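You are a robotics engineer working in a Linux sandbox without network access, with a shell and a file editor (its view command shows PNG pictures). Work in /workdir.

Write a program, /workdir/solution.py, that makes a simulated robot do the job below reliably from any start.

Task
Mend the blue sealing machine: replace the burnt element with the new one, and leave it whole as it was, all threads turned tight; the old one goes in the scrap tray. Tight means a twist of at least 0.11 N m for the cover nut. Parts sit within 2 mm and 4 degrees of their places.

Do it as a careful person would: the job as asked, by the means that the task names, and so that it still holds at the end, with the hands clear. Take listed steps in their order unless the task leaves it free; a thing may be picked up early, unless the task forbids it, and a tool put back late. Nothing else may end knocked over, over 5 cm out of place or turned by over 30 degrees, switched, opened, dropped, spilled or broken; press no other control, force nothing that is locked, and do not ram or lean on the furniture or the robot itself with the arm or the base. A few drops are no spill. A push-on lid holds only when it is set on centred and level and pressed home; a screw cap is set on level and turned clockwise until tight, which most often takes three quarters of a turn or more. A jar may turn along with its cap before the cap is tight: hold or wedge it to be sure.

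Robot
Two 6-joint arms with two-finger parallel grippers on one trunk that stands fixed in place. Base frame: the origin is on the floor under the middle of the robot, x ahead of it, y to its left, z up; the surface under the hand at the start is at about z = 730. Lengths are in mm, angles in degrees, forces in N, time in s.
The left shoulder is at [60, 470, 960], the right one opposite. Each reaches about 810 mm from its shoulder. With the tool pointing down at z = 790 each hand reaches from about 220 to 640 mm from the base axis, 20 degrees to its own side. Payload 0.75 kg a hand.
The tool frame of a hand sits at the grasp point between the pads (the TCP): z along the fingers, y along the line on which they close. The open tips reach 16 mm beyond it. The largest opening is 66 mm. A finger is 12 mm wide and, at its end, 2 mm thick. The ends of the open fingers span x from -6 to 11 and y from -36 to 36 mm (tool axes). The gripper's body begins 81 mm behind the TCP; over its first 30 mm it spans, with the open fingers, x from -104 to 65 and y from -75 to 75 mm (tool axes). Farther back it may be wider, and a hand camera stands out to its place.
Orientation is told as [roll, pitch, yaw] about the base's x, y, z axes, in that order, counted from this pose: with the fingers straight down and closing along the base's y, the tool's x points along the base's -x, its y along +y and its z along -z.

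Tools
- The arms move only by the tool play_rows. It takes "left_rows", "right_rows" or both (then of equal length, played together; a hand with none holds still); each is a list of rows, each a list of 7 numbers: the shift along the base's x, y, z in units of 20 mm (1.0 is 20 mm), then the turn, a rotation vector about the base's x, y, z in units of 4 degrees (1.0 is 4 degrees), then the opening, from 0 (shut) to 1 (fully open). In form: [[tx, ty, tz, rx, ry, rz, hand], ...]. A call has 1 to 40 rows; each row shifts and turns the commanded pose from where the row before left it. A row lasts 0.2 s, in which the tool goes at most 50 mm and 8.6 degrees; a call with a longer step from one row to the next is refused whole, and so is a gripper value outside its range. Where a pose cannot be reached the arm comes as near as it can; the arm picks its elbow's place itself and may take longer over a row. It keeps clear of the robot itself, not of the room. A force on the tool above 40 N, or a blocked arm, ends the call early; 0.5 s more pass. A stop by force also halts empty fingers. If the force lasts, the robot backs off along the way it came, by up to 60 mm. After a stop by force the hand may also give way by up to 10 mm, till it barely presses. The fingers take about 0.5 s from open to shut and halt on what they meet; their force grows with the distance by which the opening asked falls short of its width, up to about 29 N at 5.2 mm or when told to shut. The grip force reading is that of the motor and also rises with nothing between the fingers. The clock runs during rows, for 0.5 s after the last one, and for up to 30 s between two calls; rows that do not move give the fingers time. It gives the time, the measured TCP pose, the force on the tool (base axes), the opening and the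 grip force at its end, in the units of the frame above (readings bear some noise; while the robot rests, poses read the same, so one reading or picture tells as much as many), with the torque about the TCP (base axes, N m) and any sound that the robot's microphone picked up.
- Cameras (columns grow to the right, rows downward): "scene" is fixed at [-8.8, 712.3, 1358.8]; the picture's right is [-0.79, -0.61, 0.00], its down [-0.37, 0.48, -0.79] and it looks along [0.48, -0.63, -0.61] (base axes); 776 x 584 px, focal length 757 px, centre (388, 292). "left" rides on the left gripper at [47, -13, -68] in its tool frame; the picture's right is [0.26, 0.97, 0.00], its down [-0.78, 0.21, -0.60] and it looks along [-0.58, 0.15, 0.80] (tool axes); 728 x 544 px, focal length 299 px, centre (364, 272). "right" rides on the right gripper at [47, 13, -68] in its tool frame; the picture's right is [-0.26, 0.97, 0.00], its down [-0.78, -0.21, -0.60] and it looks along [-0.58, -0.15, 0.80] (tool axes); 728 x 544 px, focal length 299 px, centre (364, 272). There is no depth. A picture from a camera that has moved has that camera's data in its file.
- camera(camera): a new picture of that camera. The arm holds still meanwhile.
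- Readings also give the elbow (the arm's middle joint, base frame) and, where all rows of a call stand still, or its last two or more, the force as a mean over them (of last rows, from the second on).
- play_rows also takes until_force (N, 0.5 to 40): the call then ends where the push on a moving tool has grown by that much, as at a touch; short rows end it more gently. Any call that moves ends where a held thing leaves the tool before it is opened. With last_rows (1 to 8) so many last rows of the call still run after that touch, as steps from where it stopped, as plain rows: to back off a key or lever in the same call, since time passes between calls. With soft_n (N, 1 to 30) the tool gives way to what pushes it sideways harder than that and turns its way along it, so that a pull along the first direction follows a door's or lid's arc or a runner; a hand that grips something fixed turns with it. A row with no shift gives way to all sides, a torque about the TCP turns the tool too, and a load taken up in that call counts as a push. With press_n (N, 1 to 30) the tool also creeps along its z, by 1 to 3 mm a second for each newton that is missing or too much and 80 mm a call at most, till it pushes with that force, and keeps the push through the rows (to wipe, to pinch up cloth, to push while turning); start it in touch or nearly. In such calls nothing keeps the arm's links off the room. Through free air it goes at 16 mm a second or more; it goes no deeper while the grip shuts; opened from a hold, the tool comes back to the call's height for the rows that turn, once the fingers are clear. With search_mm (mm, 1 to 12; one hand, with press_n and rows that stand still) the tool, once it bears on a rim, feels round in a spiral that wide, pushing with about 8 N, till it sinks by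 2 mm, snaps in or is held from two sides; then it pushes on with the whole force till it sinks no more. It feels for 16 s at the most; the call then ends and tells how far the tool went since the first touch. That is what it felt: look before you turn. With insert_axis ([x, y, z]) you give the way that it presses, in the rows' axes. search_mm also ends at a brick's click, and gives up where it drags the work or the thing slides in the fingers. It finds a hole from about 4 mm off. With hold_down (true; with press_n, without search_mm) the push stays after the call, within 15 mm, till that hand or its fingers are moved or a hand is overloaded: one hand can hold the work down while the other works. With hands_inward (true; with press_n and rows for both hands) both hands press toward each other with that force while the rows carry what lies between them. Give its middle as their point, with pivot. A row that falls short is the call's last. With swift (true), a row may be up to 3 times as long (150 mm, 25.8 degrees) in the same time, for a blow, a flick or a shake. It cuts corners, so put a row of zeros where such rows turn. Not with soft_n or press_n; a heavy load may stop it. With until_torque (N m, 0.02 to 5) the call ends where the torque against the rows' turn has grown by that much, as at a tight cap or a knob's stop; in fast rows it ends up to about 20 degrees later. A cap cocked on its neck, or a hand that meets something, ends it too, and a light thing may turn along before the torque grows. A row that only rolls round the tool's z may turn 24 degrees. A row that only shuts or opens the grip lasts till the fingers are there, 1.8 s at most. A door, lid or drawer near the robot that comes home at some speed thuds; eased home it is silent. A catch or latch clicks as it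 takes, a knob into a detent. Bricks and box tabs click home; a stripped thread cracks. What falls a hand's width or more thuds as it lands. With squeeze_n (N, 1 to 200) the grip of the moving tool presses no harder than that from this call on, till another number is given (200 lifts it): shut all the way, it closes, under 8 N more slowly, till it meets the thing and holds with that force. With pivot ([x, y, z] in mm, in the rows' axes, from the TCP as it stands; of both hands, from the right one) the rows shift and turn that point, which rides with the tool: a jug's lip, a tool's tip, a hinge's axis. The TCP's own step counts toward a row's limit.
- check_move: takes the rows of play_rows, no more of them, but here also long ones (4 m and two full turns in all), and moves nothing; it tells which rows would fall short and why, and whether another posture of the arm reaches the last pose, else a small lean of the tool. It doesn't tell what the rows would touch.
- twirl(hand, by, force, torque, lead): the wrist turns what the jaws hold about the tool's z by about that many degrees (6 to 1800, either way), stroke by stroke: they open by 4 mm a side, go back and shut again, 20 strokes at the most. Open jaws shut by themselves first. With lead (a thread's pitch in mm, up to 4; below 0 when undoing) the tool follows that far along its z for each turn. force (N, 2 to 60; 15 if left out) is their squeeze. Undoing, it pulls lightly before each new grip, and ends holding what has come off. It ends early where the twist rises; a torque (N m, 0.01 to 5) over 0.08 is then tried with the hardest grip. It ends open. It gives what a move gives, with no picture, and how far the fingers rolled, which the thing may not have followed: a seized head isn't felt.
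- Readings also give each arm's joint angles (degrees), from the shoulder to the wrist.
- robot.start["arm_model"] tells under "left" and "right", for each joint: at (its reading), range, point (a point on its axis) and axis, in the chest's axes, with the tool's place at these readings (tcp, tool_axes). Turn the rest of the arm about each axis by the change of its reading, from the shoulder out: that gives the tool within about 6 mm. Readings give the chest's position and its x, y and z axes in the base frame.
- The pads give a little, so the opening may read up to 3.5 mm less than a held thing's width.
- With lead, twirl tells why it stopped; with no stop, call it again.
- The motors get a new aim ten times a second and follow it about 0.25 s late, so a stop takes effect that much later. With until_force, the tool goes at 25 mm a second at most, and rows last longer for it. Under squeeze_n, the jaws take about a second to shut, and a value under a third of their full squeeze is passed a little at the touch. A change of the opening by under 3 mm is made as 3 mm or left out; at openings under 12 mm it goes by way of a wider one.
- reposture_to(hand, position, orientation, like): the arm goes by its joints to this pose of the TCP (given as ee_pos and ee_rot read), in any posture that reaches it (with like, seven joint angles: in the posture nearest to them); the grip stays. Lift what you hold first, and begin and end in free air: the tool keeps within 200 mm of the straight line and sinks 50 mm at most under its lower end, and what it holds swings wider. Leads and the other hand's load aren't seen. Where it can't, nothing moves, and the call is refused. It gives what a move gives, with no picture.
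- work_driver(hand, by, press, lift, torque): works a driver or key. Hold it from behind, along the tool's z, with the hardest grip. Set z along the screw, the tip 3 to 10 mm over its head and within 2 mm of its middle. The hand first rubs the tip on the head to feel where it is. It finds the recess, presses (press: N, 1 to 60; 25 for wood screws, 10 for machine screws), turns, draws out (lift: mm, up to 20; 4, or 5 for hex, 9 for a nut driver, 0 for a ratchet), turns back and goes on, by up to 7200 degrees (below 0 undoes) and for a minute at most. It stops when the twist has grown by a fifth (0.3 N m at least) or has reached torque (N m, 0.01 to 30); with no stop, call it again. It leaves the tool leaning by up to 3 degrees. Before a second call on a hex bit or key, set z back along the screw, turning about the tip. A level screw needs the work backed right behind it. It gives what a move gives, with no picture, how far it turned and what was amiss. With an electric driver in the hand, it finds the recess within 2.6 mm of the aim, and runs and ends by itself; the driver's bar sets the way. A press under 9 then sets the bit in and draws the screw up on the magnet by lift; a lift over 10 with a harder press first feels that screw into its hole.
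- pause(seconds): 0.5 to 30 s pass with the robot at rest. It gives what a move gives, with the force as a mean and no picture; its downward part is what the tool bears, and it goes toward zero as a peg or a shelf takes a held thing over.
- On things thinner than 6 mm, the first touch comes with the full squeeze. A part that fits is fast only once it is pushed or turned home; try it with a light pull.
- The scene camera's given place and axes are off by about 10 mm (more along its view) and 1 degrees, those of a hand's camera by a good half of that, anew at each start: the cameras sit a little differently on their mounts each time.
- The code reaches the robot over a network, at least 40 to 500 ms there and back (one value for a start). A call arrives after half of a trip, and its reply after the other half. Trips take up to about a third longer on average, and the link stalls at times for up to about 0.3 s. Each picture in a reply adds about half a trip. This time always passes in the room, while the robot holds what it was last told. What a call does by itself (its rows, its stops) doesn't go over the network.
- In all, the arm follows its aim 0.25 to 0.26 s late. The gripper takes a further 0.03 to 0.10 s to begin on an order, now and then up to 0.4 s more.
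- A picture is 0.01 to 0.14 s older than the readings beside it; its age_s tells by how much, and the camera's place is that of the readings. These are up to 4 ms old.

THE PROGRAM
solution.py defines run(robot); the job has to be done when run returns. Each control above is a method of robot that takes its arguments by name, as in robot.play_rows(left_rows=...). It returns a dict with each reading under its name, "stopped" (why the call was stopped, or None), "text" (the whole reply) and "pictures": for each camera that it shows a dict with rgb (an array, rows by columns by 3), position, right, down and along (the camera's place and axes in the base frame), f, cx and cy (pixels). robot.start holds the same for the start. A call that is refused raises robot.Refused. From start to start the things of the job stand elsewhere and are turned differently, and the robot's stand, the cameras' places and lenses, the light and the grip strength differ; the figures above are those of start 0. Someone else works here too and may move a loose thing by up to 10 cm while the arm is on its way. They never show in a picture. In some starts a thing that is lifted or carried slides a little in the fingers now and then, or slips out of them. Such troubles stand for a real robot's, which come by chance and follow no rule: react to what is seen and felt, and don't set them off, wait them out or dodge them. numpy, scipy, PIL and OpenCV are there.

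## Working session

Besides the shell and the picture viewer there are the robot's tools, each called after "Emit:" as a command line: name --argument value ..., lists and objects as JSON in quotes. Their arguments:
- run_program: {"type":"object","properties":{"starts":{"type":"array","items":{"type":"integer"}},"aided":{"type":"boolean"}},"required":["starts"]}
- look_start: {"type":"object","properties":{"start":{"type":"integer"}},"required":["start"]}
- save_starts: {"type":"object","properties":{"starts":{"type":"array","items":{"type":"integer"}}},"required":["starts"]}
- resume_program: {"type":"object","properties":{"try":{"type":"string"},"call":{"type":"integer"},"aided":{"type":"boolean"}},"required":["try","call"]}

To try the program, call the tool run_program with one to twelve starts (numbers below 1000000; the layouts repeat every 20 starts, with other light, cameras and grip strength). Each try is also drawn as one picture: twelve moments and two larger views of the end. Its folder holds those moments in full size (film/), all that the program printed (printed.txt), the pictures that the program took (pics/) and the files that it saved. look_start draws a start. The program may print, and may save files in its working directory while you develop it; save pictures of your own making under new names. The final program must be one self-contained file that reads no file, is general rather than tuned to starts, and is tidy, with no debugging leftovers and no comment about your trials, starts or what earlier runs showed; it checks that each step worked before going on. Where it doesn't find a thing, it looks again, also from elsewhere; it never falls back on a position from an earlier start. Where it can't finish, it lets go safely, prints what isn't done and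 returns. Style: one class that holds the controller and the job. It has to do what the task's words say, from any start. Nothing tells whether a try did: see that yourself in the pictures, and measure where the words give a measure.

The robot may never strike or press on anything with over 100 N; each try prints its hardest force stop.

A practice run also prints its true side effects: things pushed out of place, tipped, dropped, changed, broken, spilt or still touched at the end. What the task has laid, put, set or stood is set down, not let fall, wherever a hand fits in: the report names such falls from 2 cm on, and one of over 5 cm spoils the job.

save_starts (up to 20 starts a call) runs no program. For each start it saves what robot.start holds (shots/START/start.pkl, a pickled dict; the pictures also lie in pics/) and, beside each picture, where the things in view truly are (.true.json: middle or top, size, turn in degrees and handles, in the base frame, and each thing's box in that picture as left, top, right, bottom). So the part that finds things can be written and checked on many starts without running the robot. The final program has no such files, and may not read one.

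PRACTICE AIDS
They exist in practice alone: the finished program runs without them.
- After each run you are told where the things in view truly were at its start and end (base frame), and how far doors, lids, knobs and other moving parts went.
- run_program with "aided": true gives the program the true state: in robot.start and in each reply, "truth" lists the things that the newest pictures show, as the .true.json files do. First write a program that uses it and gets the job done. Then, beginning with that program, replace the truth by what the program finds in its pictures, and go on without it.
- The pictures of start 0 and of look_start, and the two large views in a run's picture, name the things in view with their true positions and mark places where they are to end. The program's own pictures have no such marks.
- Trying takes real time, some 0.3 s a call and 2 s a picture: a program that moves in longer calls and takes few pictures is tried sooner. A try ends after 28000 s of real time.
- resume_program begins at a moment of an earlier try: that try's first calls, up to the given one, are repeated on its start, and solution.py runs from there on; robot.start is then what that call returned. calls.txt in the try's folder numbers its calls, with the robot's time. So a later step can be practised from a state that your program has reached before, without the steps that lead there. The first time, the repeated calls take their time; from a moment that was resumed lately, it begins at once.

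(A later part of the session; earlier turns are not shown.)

Emit:
run_program --starts '[108,110,119,127,128,138,81,84,66,69,71,72]'

```text
start 108: the program ran to its end; ended at 1535 s after 752 calls; force stops 0; side effects: none; picture: runs/046_start108/film.png
truly, at the start (base frame, mm): new element middle [315.0, -50.0, 756.0], turned -90.0 degrees; non-stick cover middle [430.0, -160.0, 803.0], turned -90.0 degrees; terminal cap middle [430.0, -72.0, 815.0], turned -90.0 degrees; terminal cap middle [430.0, -248.0, 815.0], turned -90.0 degrees; cover nut middle [402.0, -118.0, 807.0], turned -90.0 degrees; cover nut middle [458.0, -202.0, 807.0], turned -90.0 degrees; burnt element middle [430.0, -160.0, 805.0], turned -90.0 degrees; scrap tray top [310.0, -330.0, 744.0], turned -90.0 degrees; sealing machine arm middle [430.0, -413.0, 843.0], turned to 178.0 degrees (shut 0.0, open 178.0); scrap tray middle [310.0, -330.0, 751.0], turned -90.0 degrees; blue sealing machine middle [425.0, -160.0, 794.0], turned -90.0 degrees; sealer repair work board middle [355.0, -180.0, 742.0], turned -90.0 degrees; sealer repair leaflet middle [691.0, -181.0, 863.0], turned -99.0 degrees
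truly, at the end (base frame, mm): new element middle [409.0, -164.0, 805.0], turned -81.0 degrees; non-stick cover middle [409.0, -165.0, 803.0], turned -81.0 degrees; terminal cap middle [396.0, -77.0, 815.0], turned -81.0 degrees; terminal cap middle [423.0, -251.0, 815.0], turned -81.0 degrees; cover nut middle [376.0, -127.0, 807.0], turned 104.0 degrees; cover nut middle [444.0, -201.0, 807.0], turned 129.0 degrees; burnt element middle [310.0, -330.0, 746.0], turned -90.0 degrees; scrap tray top [310.0, -330.0, 744.0], turned -90.0 degrees; blue sealing machine middle [405.0, -164.0, 794.0], turned -81.0 degrees; sealer repair work board middle [355.0, -180.0, 742.0], turned -90.0 degrees; sealing machine arm middle [449.0, -413.0, 843.0], turned to 178.0 degrees (shut 0.0, open 178.0); scrap tray middle [310.0, -330.0, 751.0], turned -90.0 degrees; sealer repair leaflet middle [691.0, -181.0, 863.0], turned -99.0 degrees; marker pen middle [510.0, 630.0, 769.0], turned -172.0 degrees; kitchen scale middle [600.0, 500.0, 769.0], turned -90.0 degrees
truly, parts that move: sealing machine arm turns from 0 (shut) to 178 (open) degrees: 178 at the start, 178 to 178 on the way, 178 at the end; kitchen scale tare button slides from 0 (shut) to 2 (open) mm: -0 at the start, -0 to -0 on the way, -0 at the end
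mishap t=578 call 283 park cover a move was stopped in row 35 (right hand): the held thing left the tool; the commanded pos
The sealer is mended.

start 110: the program ran to its end; ended at 1400 s after 750 calls; force stops 0; side effects: none; picture: runs/046_start110/film.png
truly, at the start (base frame, mm): new element middle [315.0, -50.0, 756.0], turned -90.0 degrees; non-stick cover middle [430.0, -160.0, 803.0], turned -90.0 degrees; terminal cap middle [430.0, -72.0, 815.0], turned -90.0 degrees; terminal cap middle [430.0, -248.0, 815.0], turned -90.0 degrees; cover nut middle [402.0, -118.0, 807.0], turned -90.0 degrees; cover nut middle [458.0, -202.0, 807.0], turned -90.0 degrees; burnt element middle [430.0, -160.0, 805.0], turned -90.0 degrees; sealing machine arm middle [430.0, -412.0, 843.0], turned to 178.0 degrees (shut 0.0, open 178.0); blue sealing machine middle [426.0, -160.0, 794.0], turned -90.0 degrees; scrap tray middle [310.0, -330.0, 751.0], turned -90.0 degrees; sealer repair work board middle [355.0, -180.0, 742.0], turned -90.0 degrees; sealer repair leaflet middle [695.0, -189.0, 863.0], turned -98.0 degrees
truly, at the end (base frame, mm): new element middle [420.0, -162.0, 805.0], turned -86.0 degrees; non-stick cover middle [420.0, -162.0, 803.0], turned -86.0 degrees; terminal cap middle [413.0, -74.0, 815.0], turned -85.0 degrees; terminal cap middle [427.0, -249.0, 815.0], turned -86.0 degrees; cover nut middle [389.0, -122.0, 807.0], turned 91.0 degrees; cover nut middle [451.0, -201.0, 807.0], turned 78.0 degrees; burnt element middle [312.0, -332.0, 746.0], turned -90.0 degrees; scrap tray top [310.0, -330.0, 744.0], turned -90.0 degrees; blue sealing machine middle [416.0, -162.0, 794.0], turned -86.0 degrees;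 sealer repair work board middle [355.0, -180.0, 742.0], turned -90.0 degrees; sealing machine arm middle [440.0, -413.0, 843.0], turned to 178.0 degrees (shut 0.0, open 178.0); scrap tray middle [310.0, -330.0, 751.0], turned -90.0 degrees; kitchen scale tare button middle [514.0, 445.0, 779.0], slid to -0.0 (shut 0.0, open 2.0); sealer repair leaflet middle [695.0, -189.0, 863.0], turned -98.0 degrees; marker pen middle [510.0, 630.0, 769.0], turned -172.0 degrees; kitchen scale middle [600.0, 500.0, 769.0], turned -90.0 degrees
truly, parts that move: sealing machine arm turns from 0 (shut) to 178 (open) degrees: 178 at the start, 178 to 178 on the way, 178 at the end; kitchen scale tare button slides from 0 (shut) to 2 (open) mm: -0 at the start, -0 to -0 on the way, -0 at the end
The sealer is mended.

start 119: the program ran to its end; ended at 1322 s after 720 calls; force stops 0; side effects: none; picture: runs/046_start119/film.png
truly, at the start (base frame, mm): new element middle [315.0, -50.0, 756.0], turned -90.0 degrees; non-stick cover middle [430.0, -160.0, 803.0], turned -90.0 degrees; terminal cap middle [430.0, -72.0, 815.0], turned -90.0 degrees; terminal cap middle [430.0, -248.0, 815.0], turned -90.0 degrees; cover nut middle [402.0, -118.0, 807.0], turned -90.0 degrees; cover nut middle [458.0, -202.0, 807.0], turned -90.0 degrees; burnt element middle [430.0, -160.0, 805.0], turned -90.0 degrees; scrap tray top [310.0, -330.0, 744.0], turned -90.0 degrees; sealing machine arm middle [430.0, -412.0, 843.0], turned to 178.0 degrees (shut 0.0, open 178.0); scrap tray middle [310.0, -330.0, 751.0], turned -90.0 degrees; blue sealing machine middle [426.0, -160.0, 794.0], turned -90.0 degrees; sealer repair work board middle [355.0, -180.0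, 742.0], turned -90.0 degrees; sealer repair leaflet middle [680.0, -131.0, 863.0], turned -95.0 degrees
truly, at the end (base frame, mm): new element middle [422.0, -162.0, 805.0], turned -87.0 degrees; non-stick cover middle [423.0, -162.0, 803.0], turned -87.0 degrees; terminal cap middle [417.0, -73.0, 815.0], turned -86.0 degrees; terminal cap middle [427.0, -249.0, 815.0], turned -73.0 degrees; cover nut middle [392.0, -121.0, 807.0], turned 120.0 degrees; cover nut middle [453.0, -202.0, 807.0], turned 83.0 degrees; burnt element middle [309.0, -330.0, 746.0], turned -90.0 degrees; scrap tray top [310.0, -330.0, 744.0], turned -90.0 degrees; blue sealing machine middle [418.0, -162.0, 794.0], turned -87.0 degrees; sealer repair work board middle [355.0, -180.0, 742.0], turned -90.0 degrees; sealing machine arm middle [437.0, -413.0, 843.0], turned to 178.0 degrees (shut 0.0, open 178.0); scrap tray middle [310.0, -330.0, 751.0], turned -90.0 degrees; sealer repair leaflet middle [680.0, -131.0, 863.0], turned -95.0 degrees; marker pen middle [510.0, 630.0, 769.0], turned -172.0 degrees; kitchen scale middle [600.0, 500.0, 769.0], turned -90.0 degrees
truly, parts that move: sealing machine arm turns from 0 (shut) to 178 (open) degrees: 178 at the start, 178 to 178 on the way, 178 at the end; kitchen scale tare button slides from 0 (shut) to 2 (open) mm: -0 at the start, -0 to -0 on the way, -0 at the end
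The sealer is mended.

start 127: the program ran to its end; ended at 1493 s after 760 calls; force stops 0; side effects: none; picture: runs/046_start127/film.png
truly, at the start (base frame, mm): new element middle [315.0, -50.0, 756.0], turned -90.0 degrees; non-stick cover middle [430.0, -160.0, 803.0], turned -90.0 degrees; terminal cap middle [430.0, -72.0, 815.0], turned -90.0 degrees; terminal cap middle [430.0, -248.0, 815.0], turned -90.0 degrees; cover nut middle [402.0, -118.0, 807.0], turned -90.0 degrees; cover nut middle [458.0, -202.0, 807.0], turned -90.0 degrees; burnt element middle [430.0, -160.0, 805.0], turned -90.0 degrees; scrap tray top [310.0, -330.0, 744.0], turned -90.0 degrees; sealing machine arm middle [430.0, -412.0, 843.0], turned to 178.0 degrees (shut 0.0, open 178.0); blue sealing machine middle [426.0, -160.0, 794.0], turned -90.0 degrees; sealer repair work board middle [355.0, -180.0, 742.0], turned -90.0 degrees; scrap tray middle [310.0, -330.0, 751.0], turned -90.0 degrees; sealer repair leaflet middle [673.0, -128.0, 863.0], turned -95.0 degrees
truly, at the end (base frame, mm): new element middle [411.0, -164.0, 805.0], turned -81.0 degrees; non-stick cover middle [411.0, -163.0, 803.0], turned -82.0 degrees; terminal cap middle [397.0, -76.0, 815.0], turned -81.0 degrees; terminal cap middle [424.0, -250.0, 815.0], turned -80.0 degrees; cover nut middle [376.0, -126.0, 807.0], turned 139.0 degrees; cover nut middle [445.0, -200.0, 807.0], turned 78.0 degrees; burnt element middle [311.0, -329.0, 746.0], turned -90.0 degrees; scrap tray top [310.0, -330.0, 744.0], turned -90.0 degrees; blue sealing machine middle [406.0, -164.0, 794.0], turned -81.0 degrees; sealer repair work board middle [355.0, -180.0, 742.0], turned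 -90.0 degrees; sealing machine arm middle [450.0, -413.0, 843.0], turned to 178.0 degrees (shut 0.0, open 178.0); scrap tray middle [310.0, -330.0, 751.0], turned -90.0 degrees; sealer repair leaflet middle [673.0, -128.0, 863.0], turned -95.0 degrees; marker pen middle [510.0, 630.0, 769.0], turned -172.0 degrees; kitchen scale middle [600.0, 500.0, 769.0], turned -90.0 degrees
truly, parts that move: sealing machine arm turns from 0 (shut) to 178 (open) degrees: 178 at the start, 178 to 178 on the way, 178 at the end; kitchen scale tare button slides from 0 (shut) to 2 (open) mm: -0 at the start, -0 to -0 on the way, -0 at the end
mishap t=874 call 448 fit cover the cover is not where it was
The sealer is mended.

start 128: the program ran to its end; ended at 1616 s after 758 calls; force stops 0; side effects: none; picture: runs/046_start128/film.png
truly, at the start (base frame, mm): new element middle [315.0, -50.0, 756.0], turned -90.0 degrees; non-stick cover middle [430.0, -160.0, 803.0], turned -90.0 degrees; terminal cap middle [430.0, -72.0, 815.0], turned -90.0 degrees; terminal cap middle [430.0, -248.0, 815.0], turned -90.0 degrees; cover nut middle [402.0, -118.0, 807.0], turned -90.0 degrees; cover nut middle [458.0, -202.0, 807.0], turned -90.0 degrees; burnt element middle [430.0, -160.0, 805.0], turned -90.0 degrees; scrap tray top [310.0, -330.0, 744.0], turned -90.0 degrees; sealing machine arm middle [430.0, -412.0, 843.0], turned to 178.0 degrees (shut 0.0, open 178.0); scrap tray middle [310.0, -330.0, 751.0], turned -90.0 degrees; blue sealing machine middle [426.0, -160.0, 794.0], turned -90.0 degrees; sealer repair work board middle [355.0, -180.0, 742.0], turned -90.0 degrees; sealer repair leaflet middle [691.0, -180.0, 863.0], turned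 -99.0 degrees
truly, at the end (base frame, mm): new element middle [422.0, -162.0, 805.0], turned -87.0 degrees; non-stick cover middle [422.0, -162.0, 803.0], turned -86.0 degrees; terminal cap middle [417.0, -74.0, 815.0], turned -86.0 degrees; terminal cap middle [428.0, -249.0, 815.0], turned -86.0 degrees; cover nut middle [392.0, -121.0, 807.0], turned 107.0 degrees; cover nut middle [453.0, -202.0, 807.0], turned 90.0 degrees; burnt element middle [309.0, -330.0, 746.0], turned -90.0 degrees; scrap tray top [310.0, -330.0, 744.0], turned -90.0 degrees; blue sealing machine middle [418.0, -162.0, 794.0], turned -87.0 degrees; sealer repair work board middle [355.0, -180.0, 742.0], turned -90.0 degrees; sealing machine arm middle [437.0, -414.0, 843.0], turned to 178.0 degrees (shut 0.0, open 178.0); scrap tray middle [310.0, -330.0, 751.0], turned -90.0 degrees; sealer repair leaflet middle [691.0, -180.0, 863.0], turned -99.0 degrees; marker pen middle [510.0, 630.0, 769.0], turned -172.0 degrees; kitchen scale middle [600.0, 500.0, 769.0], turned -90.0 degrees
truly, parts that move: sealing machine arm turns from 0 (shut) to 178 (open) degrees: 178 at the start, 178 to 178 on the way, 178 at the end; kitchen scale tare button slides from 0 (shut) to 2 (open) mm: -0 at the start, -0 to -0 on the way, -0 at the end
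mishap t=934 call 443 fit cover a move was stopped in row 6 (right hand): the held thing left the tool; the commanded pose
The sealer is mended.

start 138: the program ran to its end; ended at 1754 s after 782 calls; force stops 0; side effects: none; picture: runs/046_start138/film.png
truly, at the start (base frame, mm): new element middle [315.0, -50.0, 756.0], turned -90.0 degrees; non-stick cover middle [430.0, -160.0, 803.0], turned -90.0 degrees; terminal cap middle [430.0, -72.0, 815.0], turned -90.0 degrees; terminal cap middle [430.0, -248.0, 815.0], turned -90.0 degrees; cover nut middle [402.0, -118.0, 807.0], turned -90.0 degrees; cover nut middle [458.0, -202.0, 807.0], turned -90.0 degrees; burnt element middle [430.0, -160.0, 805.0], turned -90.0 degrees; scrap tray top [310.0, -330.0, 744.0], turned -90.0 degrees; sealing machine arm middle [430.0, -412.0, 843.0], turned to 178.0 degrees (shut 0.0, open 178.0); blue sealing machine middle [426.0, -160.0, 794.0], turned -90.0 degrees; sealer repair work board middle [355.0, -180.0, 742.0], turned -90.0 degrees; scrap tray middle [310.0, -330.0, 751.0], turned -90.0 degrees; sealer repair leaflet middle [675.0, -179.0, 863.0], turned -83.0 degrees
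truly, at the end (base frame, mm): new element middle [415.0, -162.0, 805.0], turned -84.0 degrees; non-stick cover middle [416.0, -161.0, 803.0], turned -83.0 degrees; terminal cap middle [405.0, -74.0, 815.0], turned -83.0 degrees; terminal cap middle [425.0, -249.0, 815.0], turned -84.0 degrees; cover nut middle [382.0, -123.0, 807.0], turned 105.0 degrees; cover nut middle [447.0, -200.0, 807.0], turned 103.0 degrees; burnt element middle [309.0, -330.0, 746.0], turned -90.0 degrees; scrap tray top [310.0, -330.0, 744.0], turned -90.0 degrees; blue sealing machine middle [410.0, -162.0, 794.0], turned -83.0 degrees; sealer repair work board middle [355.0, -180.0, 742.0], turned -90.0 degrees; sealing machine arm middle [444.0, -412.0, 843.0], turned to 178.0 degrees (shut 0.0, open 178.0); scrap tray middle [310.0, -330.0, 751.0], turned -90.0 degrees; sealer repair leaflet middle [675.0, -179.0, 863.0], turned -83.0 degrees; marker pen middle [510.0, 630.0, 769.0], turned -172.0 degrees; kitchen scale middle [600.0, 500.0, 769.0], turned -90.0 degrees
truly, parts that move: sealing machine arm turns from 0 (shut) to 178 (open) degrees: 178 at the start, 178 to 178 on the way, 178 at the end; kitchen scale tare button slides from 0 (shut) to 2 (open) mm: -0 at the start, -0 to -0 on the way, -0 at the end
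The sealer is mended.

start 81: the program ran to its end; ended at 1376 s after 712 calls; force stops 0; side effects: none; picture: runs/046_start81/film.png
truly, at the start (base frame, mm): new element middle [265.0, 350.0, 756.0], turned -90.0 degrees; non-stick cover middle [380.0, 240.0, 803.0], turned -90.0 degrees; terminal cap middle [380.0, 328.0, 815.0], turned -90.0 degrees; terminal cap middle [380.0, 152.0, 815.0], turned -90.0 degrees; cover nut middle [352.0, 282.0, 807.0], turned -90.0 degrees; cover nut middle [408.0, 198.0, 807.0], turned -90.0 degrees; burnt element middle [380.0, 240.0, 805.0], turned -90.0 degrees; scrap tray top [260.0, 70.0, 744.0], turned -90.0 degrees; sealing machine arm middle [380.0, -13.0, 843.0], turned to 178.0 degrees (shut 0.0, open 178.0); scrap tray middle [260.0, 70.0, 751.0], turned -90.0 degrees; sealer repair work board middle [305.0, 220.0, 742.0], turned -90.0 degrees; blue sealing machine middle [376.0, 240.0, 794.0], turned -90.0 degrees; sealer repair leaflet middle [629.0, 285.0, 863.0], turned -96.0 degrees
truly, at the end (base frame, mm): new element middle [377.0, 242.0, 805.0], turned -89.0 degrees; non-stick cover middle [376.0, 243.0, 803.0], turned -89.0 degrees; terminal cap middle [376.0, 330.0, 815.0], turned -90.0 degrees; terminal cap middle [379.0, 154.0, 815.0], turned -89.0 degrees; cover nut middle [349.0, 283.0, 807.0], turned 113.0 degrees; cover nut middle [406.0, 200.0, 807.0], turned 63.0 degrees; burnt element middle [263.0, 69.0, 746.0], turned -89.0 degrees; scrap tray top [260.0, 70.0, 744.0], turned -90.0 degrees; blue sealing machine middle [373.0, 242.0, 794.0], turned -89.0 degrees; sealer repair work board middle [305.0, 220.0, 742.0], turned -90.0 degrees; sealing machine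 arm middle [381.0, -11.0, 843.0], turned to 178.0 degrees (shut 0.0, open 178.0); scrap tray middle [260.0, 70.0, 751.0], turned -90.0 degrees; sealer repair leaflet middle [629.0, 285.0, 863.0], turned -96.0 degrees
truly, parts that move: sealing machine arm turns from 0 (shut) to 178 (open) degrees: 178 at the start, 178 to 178 on the way, 178 at the end; kitchen scale tare button slides from 0 (shut) to 2 (open) mm: -0 at the start, -0 to -0 on the way, -0 at the end
The sealer is mended.

start 84: the program ran to its end; ended at 1554 s after 741 calls; force stops 0; side effects: none; picture: runs/046_start84/film.png
truly, at the start (base frame, mm): new element middle [265.0, 250.0, 756.0], turned -90.0 degrees; non-stick cover middle [380.0, 140.0, 803.0], turned -90.0 degrees; terminal cap middle [380.0, 228.0, 815.0], turned -90.0 degrees; terminal cap middle [380.0, 52.0, 815.0], turned -90.0 degrees; cover nut middle [352.0, 182.0, 807.0], turned -90.0 degrees; cover nut middle [408.0, 98.0, 807.0], turned -90.0 degrees; burnt element middle [380.0, 140.0, 805.0], turned -90.0 degrees; scrap tray top [260.0, -30.0, 744.0], turned -90.0 degrees; sealing machine arm middle [380.0, -113.0, 843.0], turned to 178.0 degrees (shut 0.0, open 178.0); scrap tray middle [260.0, -30.0, 751.0], turned -90.0 degrees; blue sealing machine middle [376.0, 140.0, 794.0], turned -90.0 degrees; sealer repair work board middle [305.0, 120.0, 742.0], turned -90.0 degrees; sealer repair leaflet middle [615.0, 116.0, 863.0], turned -92.0 degrees
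truly, at the end (base frame, mm): new element middle [379.0, 141.0, 805.0], turned -90.0 degrees; non-stick cover middle [378.0, 142.0, 803.0], turned -90.0 degrees; terminal cap middle [378.0, 230.0, 815.0], turned -90.0 degrees; terminal cap middle [379.0, 54.0, 815.0], turned -89.0 degrees; cover nut middle [350.0, 183.0, 807.0], turned 114.0 degrees; cover nut middle [407.0, 100.0, 807.0], turned 111.0 degrees; burnt element middle [263.0, -32.0, 746.0], turned -90.0 degrees; scrap tray top [262.0, -31.0, 744.0], turned -90.0 degrees; blue sealing machine middle [374.0, 142.0, 794.0], turned -90.0 degrees; sealer repair work board middle [305.0, 120.0, 742.0], turned -90.0 degrees; sealing machine arm middle [380.0, -111.0, 843.0], turned to 178.0 degrees (shut 0.0, open 178.0); sealer repair leaflet middle [615.0, 116.0, 863.0], turned -92.0 degrees; scrap tray middle [262.0, -31.0, 751.0], turned -90.0 degrees
truly, parts that move: sealing machine arm turns from 0 (shut) to 178 (open) degrees: 178 at the start, 178 to 178 on the way, 178 at the end; kitchen scale tare button slides from 0 (shut) to 2 (open) mm: -0 at the start, -0 to -0 on the way, -0 at the end
The sealer is mended.

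start 66: the program ran to its end; ended at 1423 s after 731 calls; force stops 0; side effects: none; picture: runs/046_start66/film.png
truly, at the start (base frame, mm): new element middle [265.0, 300.0, 756.0], turned -90.0 degrees; non-stick cover middle [380.0, 190.0, 803.0], turned -90.0 degrees; terminal cap middle [380.0, 278.0, 815.0], turned -90.0 degrees; terminal cap middle [380.0, 102.0, 815.0], turned -90.0 degrees; cover nut middle [352.0, 232.0, 807.0], turned -90.0 degrees; cover nut middle [408.0, 148.0, 807.0], turned -90.0 degrees; burnt element middle [380.0, 190.0, 805.0], turned -90.0 degrees; scrap tray top [260.0, 20.0, 744.0], turned -90.0 degrees; sealing machine arm middle [380.0, -63.0, 843.0], turned to 178.0 degrees (shut 0.0, open 178.0); scrap tray middle [260.0, 20.0, 751.0], turned -90.0 degrees; blue sealing machine middle [376.0, 190.0, 794.0], turned -90.0 degrees; sealer repair work board middle [305.0, 170.0, 742.0], turned -90.0 degrees; sealer repair leaflet middle [625.0, 255.0, 863.0], turned -91.0 degrees
truly, at the end (base frame, mm): new element middle [378.0, 193.0, 805.0], turned -89.0 degrees; non-stick cover middle [379.0, 193.0, 803.0], turned -89.0 degrees; terminal cap middle [377.0, 280.0, 815.0], turned -102.0 degrees; terminal cap middle [379.0, 104.0, 815.0], turned -89.0 degrees; cover nut middle [349.0, 234.0, 807.0], turned 63.0 degrees; cover nut middle [406.0, 151.0, 807.0], turned 91.0 degrees; burnt element middle [262.0, 19.0, 746.0], turned -90.0 degrees; blue sealing machine middle [373.0, 192.0, 794.0], turned -89.0 degrees; sealer repair work board middle [305.0, 170.0, 742.0], turned -90.0 degrees; sealing machine arm middle [381.0, -60.0, 843.0], turned to 178.0 degrees (shut 0.0, open 178.0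); scrap tray middle [260.0, 20.0, 751.0], turned -90.0 degrees; sealer repair leaflet middle [625.0, 255.0, 863.0], turned -91.0 degrees
truly, parts that move: sealing machine arm turns from 0 (shut) to 178 (open) degrees: 178 at the start, 178 to 178 on the way, 178 at the end; kitchen scale tare button slides from 0 (shut) to 2 (open) mm: -0 at the start, -0 to -0 on the way, -0 at the end
The sealer is mended.

start 69: the program ran to its end; ended at 1276 s after 701 calls; force stops 0; side effects: none; picture: runs/046_start69/film.png
truly, at the start (base frame, mm): new element middle [265.0, 300.0, 756.0], turned -90.0 degrees; non-stick cover middle [380.0, 190.0, 803.0], turned -90.0 degrees; terminal cap middle [380.0, 278.0, 815.0], turned -90.0 degrees; terminal cap middle [380.0, 102.0, 815.0], turned -90.0 degrees; cover nut middle [352.0, 232.0, 807.0], turned -90.0 degrees; cover nut middle [408.0, 148.0, 807.0], turned -90.0 degrees; burnt element middle [380.0, 190.0, 805.0], turned -90.0 degrees; scrap tray top [260.0, 20.0, 744.0], turned -90.0 degrees; sealing machine arm middle [380.0, -63.0, 843.0], turned to 178.0 degrees (shut 0.0, open 178.0); scrap tray middle [260.0, 20.0, 751.0], turned -90.0 degrees; blue sealing machine middle [376.0, 190.0, 794.0], turned -90.0 degrees; sealer repair work board middle [305.0, 170.0, 742.0], turned -90.0 degrees; sealer repair leaflet middle [613.0, 214.0, 863.0], turned -92.0 degrees; kitchen scale tare button middle [464.0, 795.0, 779.0], slid to -0.0 (shut 0.0, open 2.0)
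truly, at the end (base frame, mm): new element middle [379.0, 192.0, 805.0], turned -90.0 degrees; non-stick cover middle [380.0, 191.0, 803.0], turned -90.0 degrees; terminal cap middle [379.0, 279.0, 815.0], turned -90.0 degrees; terminal cap middle [379.0, 103.0, 815.0], turned -90.0 degrees; cover nut middle [351.0, 233.0, 807.0], turned 118.0 degrees; cover nut middle [407.0, 149.0, 807.0], turned 118.0 degrees; burnt element middle [262.0, 17.0, 746.0], turned -89.0 degrees; scrap tray top [260.0, 20.0, 744.0], turned -90.0 degrees; blue sealing machine middle [375.0, 191.0, 794.0], turned -90.0 degrees; sealer repair work board middle [305.0, 170.0, 742.0], turned -90.0 degrees; sealing machine arm middle [380.0, -61.0, 843.0], turned to 178.0 degrees (shut 0.0, open 178.0); sealer repair leaflet middle [613.0, 214.0, 863.0], turned -92.0 degrees; scrap tray middle [260.0, 20.0, 751.0], turned -90.0 degrees
truly, parts that move: sealing machine arm turns from 0 (shut) to 178 (open) degrees: 178 at the start, 178 to 178 on the way, 178 at the end; kitchen scale tare button slides from 0 (shut) to 2 (open) mm: -0 at the start, -0 to -0 on the way, -0 at the end
mishap t=749 call 417 fit cover a move was stopped in row 4 (left hand): the held thing left the tool; the commanded pose 
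The sealer is mended.

start 71: the program ran to its end; ended at 1459 s after 739 calls; force stops 0; side effects: none; picture: runs/046_start71/film.png
truly, at the start (base frame, mm): new element middle [265.0, 300.0, 756.0], turned -90.0 degrees; non-stick cover middle [380.0, 190.0, 803.0], turned -90.0 degrees; terminal cap middle [380.0, 278.0, 815.0], turned -90.0 degrees; terminal cap middle [380.0, 102.0, 815.0], turned -90.0 degrees; cover nut middle [352.0, 232.0, 807.0], turned -90.0 degrees; cover nut middle [408.0, 148.0, 807.0], turned -90.0 degrees; burnt element middle [380.0, 190.0, 805.0], turned -90.0 degrees; scrap tray top [260.0, 20.0, 744.0], turned -90.0 degrees; sealing machine arm middle [380.0, -63.0, 843.0], turned to 178.0 degrees (shut 0.0, open 178.0); scrap tray middle [260.0, 20.0, 751.0], turned -90.0 degrees; blue sealing machine middle [376.0, 190.0, 794.0], turned -90.0 degrees; sealer repair work board middle [305.0, 170.0, 742.0], turned -90.0 degrees; sealer repair leaflet middle [629.0, 224.0, 863.0], turned -86.0 degrees
truly, at the end (base frame, mm): new element middle [376.0, 193.0, 805.0], turned -88.0 degrees; non-stick cover middle [375.0, 194.0, 803.0], turned -89.0 degrees; terminal cap middle [374.0, 281.0, 815.0], turned -89.0 degrees; terminal cap middle [378.0, 105.0, 815.0], turned -99.0 degrees; cover nut middle [347.0, 234.0, 807.0], turned -171.0 degrees; cover nut middle [405.0, 152.0, 807.0], turned 89.0 degrees; burnt element middle [262.0, 19.0, 746.0], turned -90.0 degrees; blue sealing machine middle [372.0, 193.0, 794.0], turned -89.0 degrees; sealer repair work board middle [305.0, 170.0, 742.0], turned -90.0 degrees; sealing machine arm middle [382.0, -60.0, 843.0], turned to 178.0 degrees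 (shut 0.0, open 178.0); scrap tray middle [261.0, 20.0, 751.0], turned -90.0 degrees; sealer repair leaflet middle [629.0, 224.0, 863.0], turned -86.0 degrees
truly, parts that move: sealing machine arm turns from 0 (shut) to 178 (open) degrees: 178 at the start, 178 to 178 on the way, 178 at the end; kitchen scale tare button slides from 0 (shut) to 2 (open) mm: -0 at the start, -0 to -0 on the way, -0 at the end
mishap t=874 call 456 tighten nut 1 the nut 1 is not where it was
The sealer is mended.

start 72: the program ran to its end; ended at 1496 s after 722 calls; force stops 0; side effects: none; picture: runs/046_start72/film.png
truly, at the start (base frame, mm): new element middle [265.0, 300.0, 756.0], turned -90.0 degrees; non-stick cover middle [380.0, 190.0, 803.0], turned -90.0 degrees; terminal cap middle [380.0, 278.0, 815.0], turned -90.0 degrees; terminal cap middle [380.0, 102.0, 815.0], turned -90.0 degrees; cover nut middle [352.0, 232.0, 807.0], turned -90.0 degrees; cover nut middle [408.0, 148.0, 807.0], turned -90.0 degrees; burnt element middle [380.0, 190.0, 805.0], turned -90.0 degrees; scrap tray top [260.0, 20.0, 744.0], turned -90.0 degrees; sealing machine arm middle [380.0, -63.0, 843.0], turned to 178.0 degrees (shut 0.0, open 178.0); scrap tray middle [260.0, 20.0, 751.0], turned -90.0 degrees; blue sealing machine middle [376.0, 190.0, 794.0], turned -90.0 degrees; sealer repair work board middle [305.0, 170.0, 742.0], turned -90.0 degrees; sealer repair leaflet middle [633.0, 169.0, 863.0], turned -91.0 degrees
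truly, at the end (base frame, mm): new element middle [378.0, 192.0, 805.0], turned -90.0 degrees; non-stick cover middle [378.0, 192.0, 803.0], turned -90.0 degrees; terminal cap middle [378.0, 280.0, 815.0], turned -90.0 degrees; terminal cap middle [379.0, 104.0, 815.0], turned -89.0 degrees; cover nut middle [350.0, 234.0, 807.0], turned 111.0 degrees; cover nut middle [407.0, 150.0, 807.0], turned 45.0 degrees; burnt element middle [261.0, 20.0, 746.0], turned -90.0 degrees; scrap tray top [260.0, 20.0, 744.0], turned -90.0 degrees; blue sealing machine middle [374.0, 192.0, 794.0], turned -90.0 degrees; sealer repair work board middle [305.0, 170.0, 742.0], turned -90.0 degrees; sealing machine arm middle [380.0, -61.0, 843.0], turned to 178.0 degrees (shut 0.0, open 178.0); scrap tray middle [260.0, 20.0, 751.0], turned -90.0 degrees; sealer repair leaflet middle [633.0, 169.0, 863.0], turned -91.0 degrees
truly, parts that move: sealing machine arm turns from 0 (shut) to 178 (open) degrees: 178 at the start, 178 to 178 on the way, 178 at the end; kitchen scale tare button slides from 0 (shut) to 2 (open) mm: -0 at the start, -0 to -0 on the way, -0 at the end
The sealer is mended.
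```

```bash
cd /workdir && cat dev/summ.py && python3 dev/summ.py 046 | cut -c1-260
```

```text
# summ.py RUNPREFIX : per-run digest of logs
import sys,glob,re
for f in sorted(glob.glob(f'/workdir/runs/{sys.argv[1]}_*/log.txt')):
    L=open(f).read().split('\n'); out=[]; last=0; wr=''; fmax=0; rises=[]
    for l in L:
        m=re.search(r'F=\[([^]]*)\]',l)
        if m:
            v=[float(x) for x in m.group(1).split(',')]; fmax=max(fmax,sum(x*x for x in v)**.5)
        if l.startswith('   wrench'): wr+={'70':'u','-80':'T' if 'True' in l else 'w','-24':'s'}[l.split()[1]]
        if l.startswith('   rise'): rises.append(float(l.split()[1]))
        if 'stopped' in l and 'torque' not in l and l.startswith('   ['): out.append('STOP('+l[l.index(':')+2:][:22]+')')
        if 'heard' in l and not re.search('pop|snap',l): out.append(l.split('heard:')[1].strip()[:14])
        if l.startswith('== MISHAP'): out.append('!'+re.search(r"\(['\"](.*?)['\"]\)( |$)",l[l.index(')'):]).group(1)[:28] if re.search(r"\(['\"](.*?)['\"]\)( |$)",l[l.index(')'):]) else '!')
        if l.startswith('== checkpoint') and 'mishap' not in l:
            _,_,n,c,t=l.split(); c=int(c)
            s=f"{n.split('_')[0][0]}{n.split('_')[1][:3]}{n[-1] if n[-1].isdigit() else ''}:{c-last}"
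            if wr: s+='/'+wr
            if rises: s+=f"/{len(rises)}r{rises[0]:.1f}>{rises[-1]:.1f}"
            if fmax>20: s+=f"/F{fmax:.0f}"
            out.append(s); last=c; wr=''; fmax=0; rises=[]
    print(f.split('/')[-2][4:],' '.join(out[3:]))
start108 pnut1:124/u/8r-0.1>6.6 pnut2:116/u/8r0.0>6.2 STOP(thud | stopped in row ) thud | stopped !a move was stopped in row 35 pcov:21 pcap1:25 pcap2:28 sold:30 fnew:26 fcap1:25 fcap2:27 fcov:27 tnut1:144/wwTss/7r5.8>1.5 tnut2:124/wwTss/7r5.7>-0.2 isea:7
start110 pnut1:123/u/8r0.3>6.7 pnut2:108/u/9r-0.1>5.7 pcov:26/F21 pcap1:26 pcap2:23 sold:29/F22 fnew:25 fcap1:25 fcap2:27 fcov:29 tnut1:147/wwTss/7r6.4>1.3 tnut2:121/wwTss/7r5.8>0.0 isea:7
start119 pnut1:106/u/8r-0.2>6.2 pnut2:101/u/8r-0.0>6.3 pcov:25 pcap1:26 pcap2:25 sold:32 fnew:25 fcap1:26 fcap2:26 fcov:27 tnut1:134/wwTss/7r5.9>0.6 tnut2:132/wwwTss/7r5.6>0.3 isea:7
start127 pnut1:117/u/8r0.3>6.4 pnut2:108/u/8r-0.1>6.3 pcov:26 pcap1:27 pcap2:25 sold:30 fnew:25 fcap1:24 fcap2:26 !the cover is not where it wa fcov:39 tnut1:151/wwTss/7r6.2>1.3 tnut2:121/wTss/7r5.6>-0.3 isea:7
start128 pnut1:107/u/8r0.3>6.6 pnut2:116/u/8r-0.1>6.1 pcov:26 pcap1:24 pcap2:24 sold:29/F21 fnew:25 fcap1:23 fcap2:26 STOP(the held thing left th) !a move was stopped in row 6  fcov:53 tnut1:135/wwTss/7r6.4>0.9 tnut2:135/wwTss/7r5.9>0.6 isea:7
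start138 pnut1:128/u/8r-0.2>6.3 pnut2:116/u/9r-0.1>5.5 pcov:25 pcap1:25 pcap2:24 sold:32/F21 fnew:26 fcap1:25 fcap2:25 fcov:30 tnut1:165/wwwwwTss/7r6.2>0.2 tnut2:126/wwTss/7r5.9>0.4 isea:7
start66 pnut1:108/u/8r0.4>6.7 pnut2:135/u/9r0.0>6.1 pcov:25 pcap1:25 pcap2:27 sold:31 fnew:24 fcap1:26 fcap2:24 fcov:28 tnut1:117/wwTss/7r6.4>1.4 tnut2:126/wwTss/7r5.7>0.3 isea:7
start69 pnut1:99/u/8r0.3>6.4 pnut2:106/u/8r0.0>6.2 pcov:23 pcap1:25 pcap2:23 sold:30 fnew:22 fcap1:23 fcap2:24 STOP(the held thing left th) !a move was stopped in row 4  fcov:48 tnut1:120/wwTss/7r6.2>1.1 tnut2:123/wwTss/7r5.7>0.3 isea:7
start71 pnut1:101/u/8r0.3>6.5 pnut2:115/u/9r-0.0>5.4 pcov:24 pcap1:25 pcap2:26 sold:30 fnew:27 fcap1:23 fcap2:25 fcov:29 !the nut 1 is not where it wa tnut1:127/wwTss/7r6.3>1.3 STOP(the held thing left th) tnut2:152/wwwwwTss/7r5.7>1.2 isea:7
start72 pnut1:106/u/8r0.3>6.3 pnut2:117/u/8r0.1>6.0 pcov:23 pcap1:28 pcap2:26 sold:31 fnew:27 fcap1:24 fcap2:28 fcov:30 tnut1:114/wwTss/7r6.2>1.2 tnut2:133/wwwTss/7r5.8>0.4 isea:7
start81 pnut1:102/u/8r0.8>6.9 pnut2:115/u/9r-0.1>5.6 pcov:21 pcap1:28 pcap2:28 sold:31 fnew:23 fcap1:24 fcap2:27 fcov:33 tnut1:119/wwTss/7r6.7>1.4 tnut2:126/wwTss/7r5.9>0.4 isea:7
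start84 pnut1:111/u/8r0.5>6.5 pnut2:122/u/8r0.1>6.0 pcov:25 pcap1:25 pcap2:25 sold:29 fnew:25 fcap1:26 fcap2:28 fcov:29 tnut1:116/wwTss/7r6.1>0.8 tnut2:145/wwTss/7r5.8>0.3 isea:7
```

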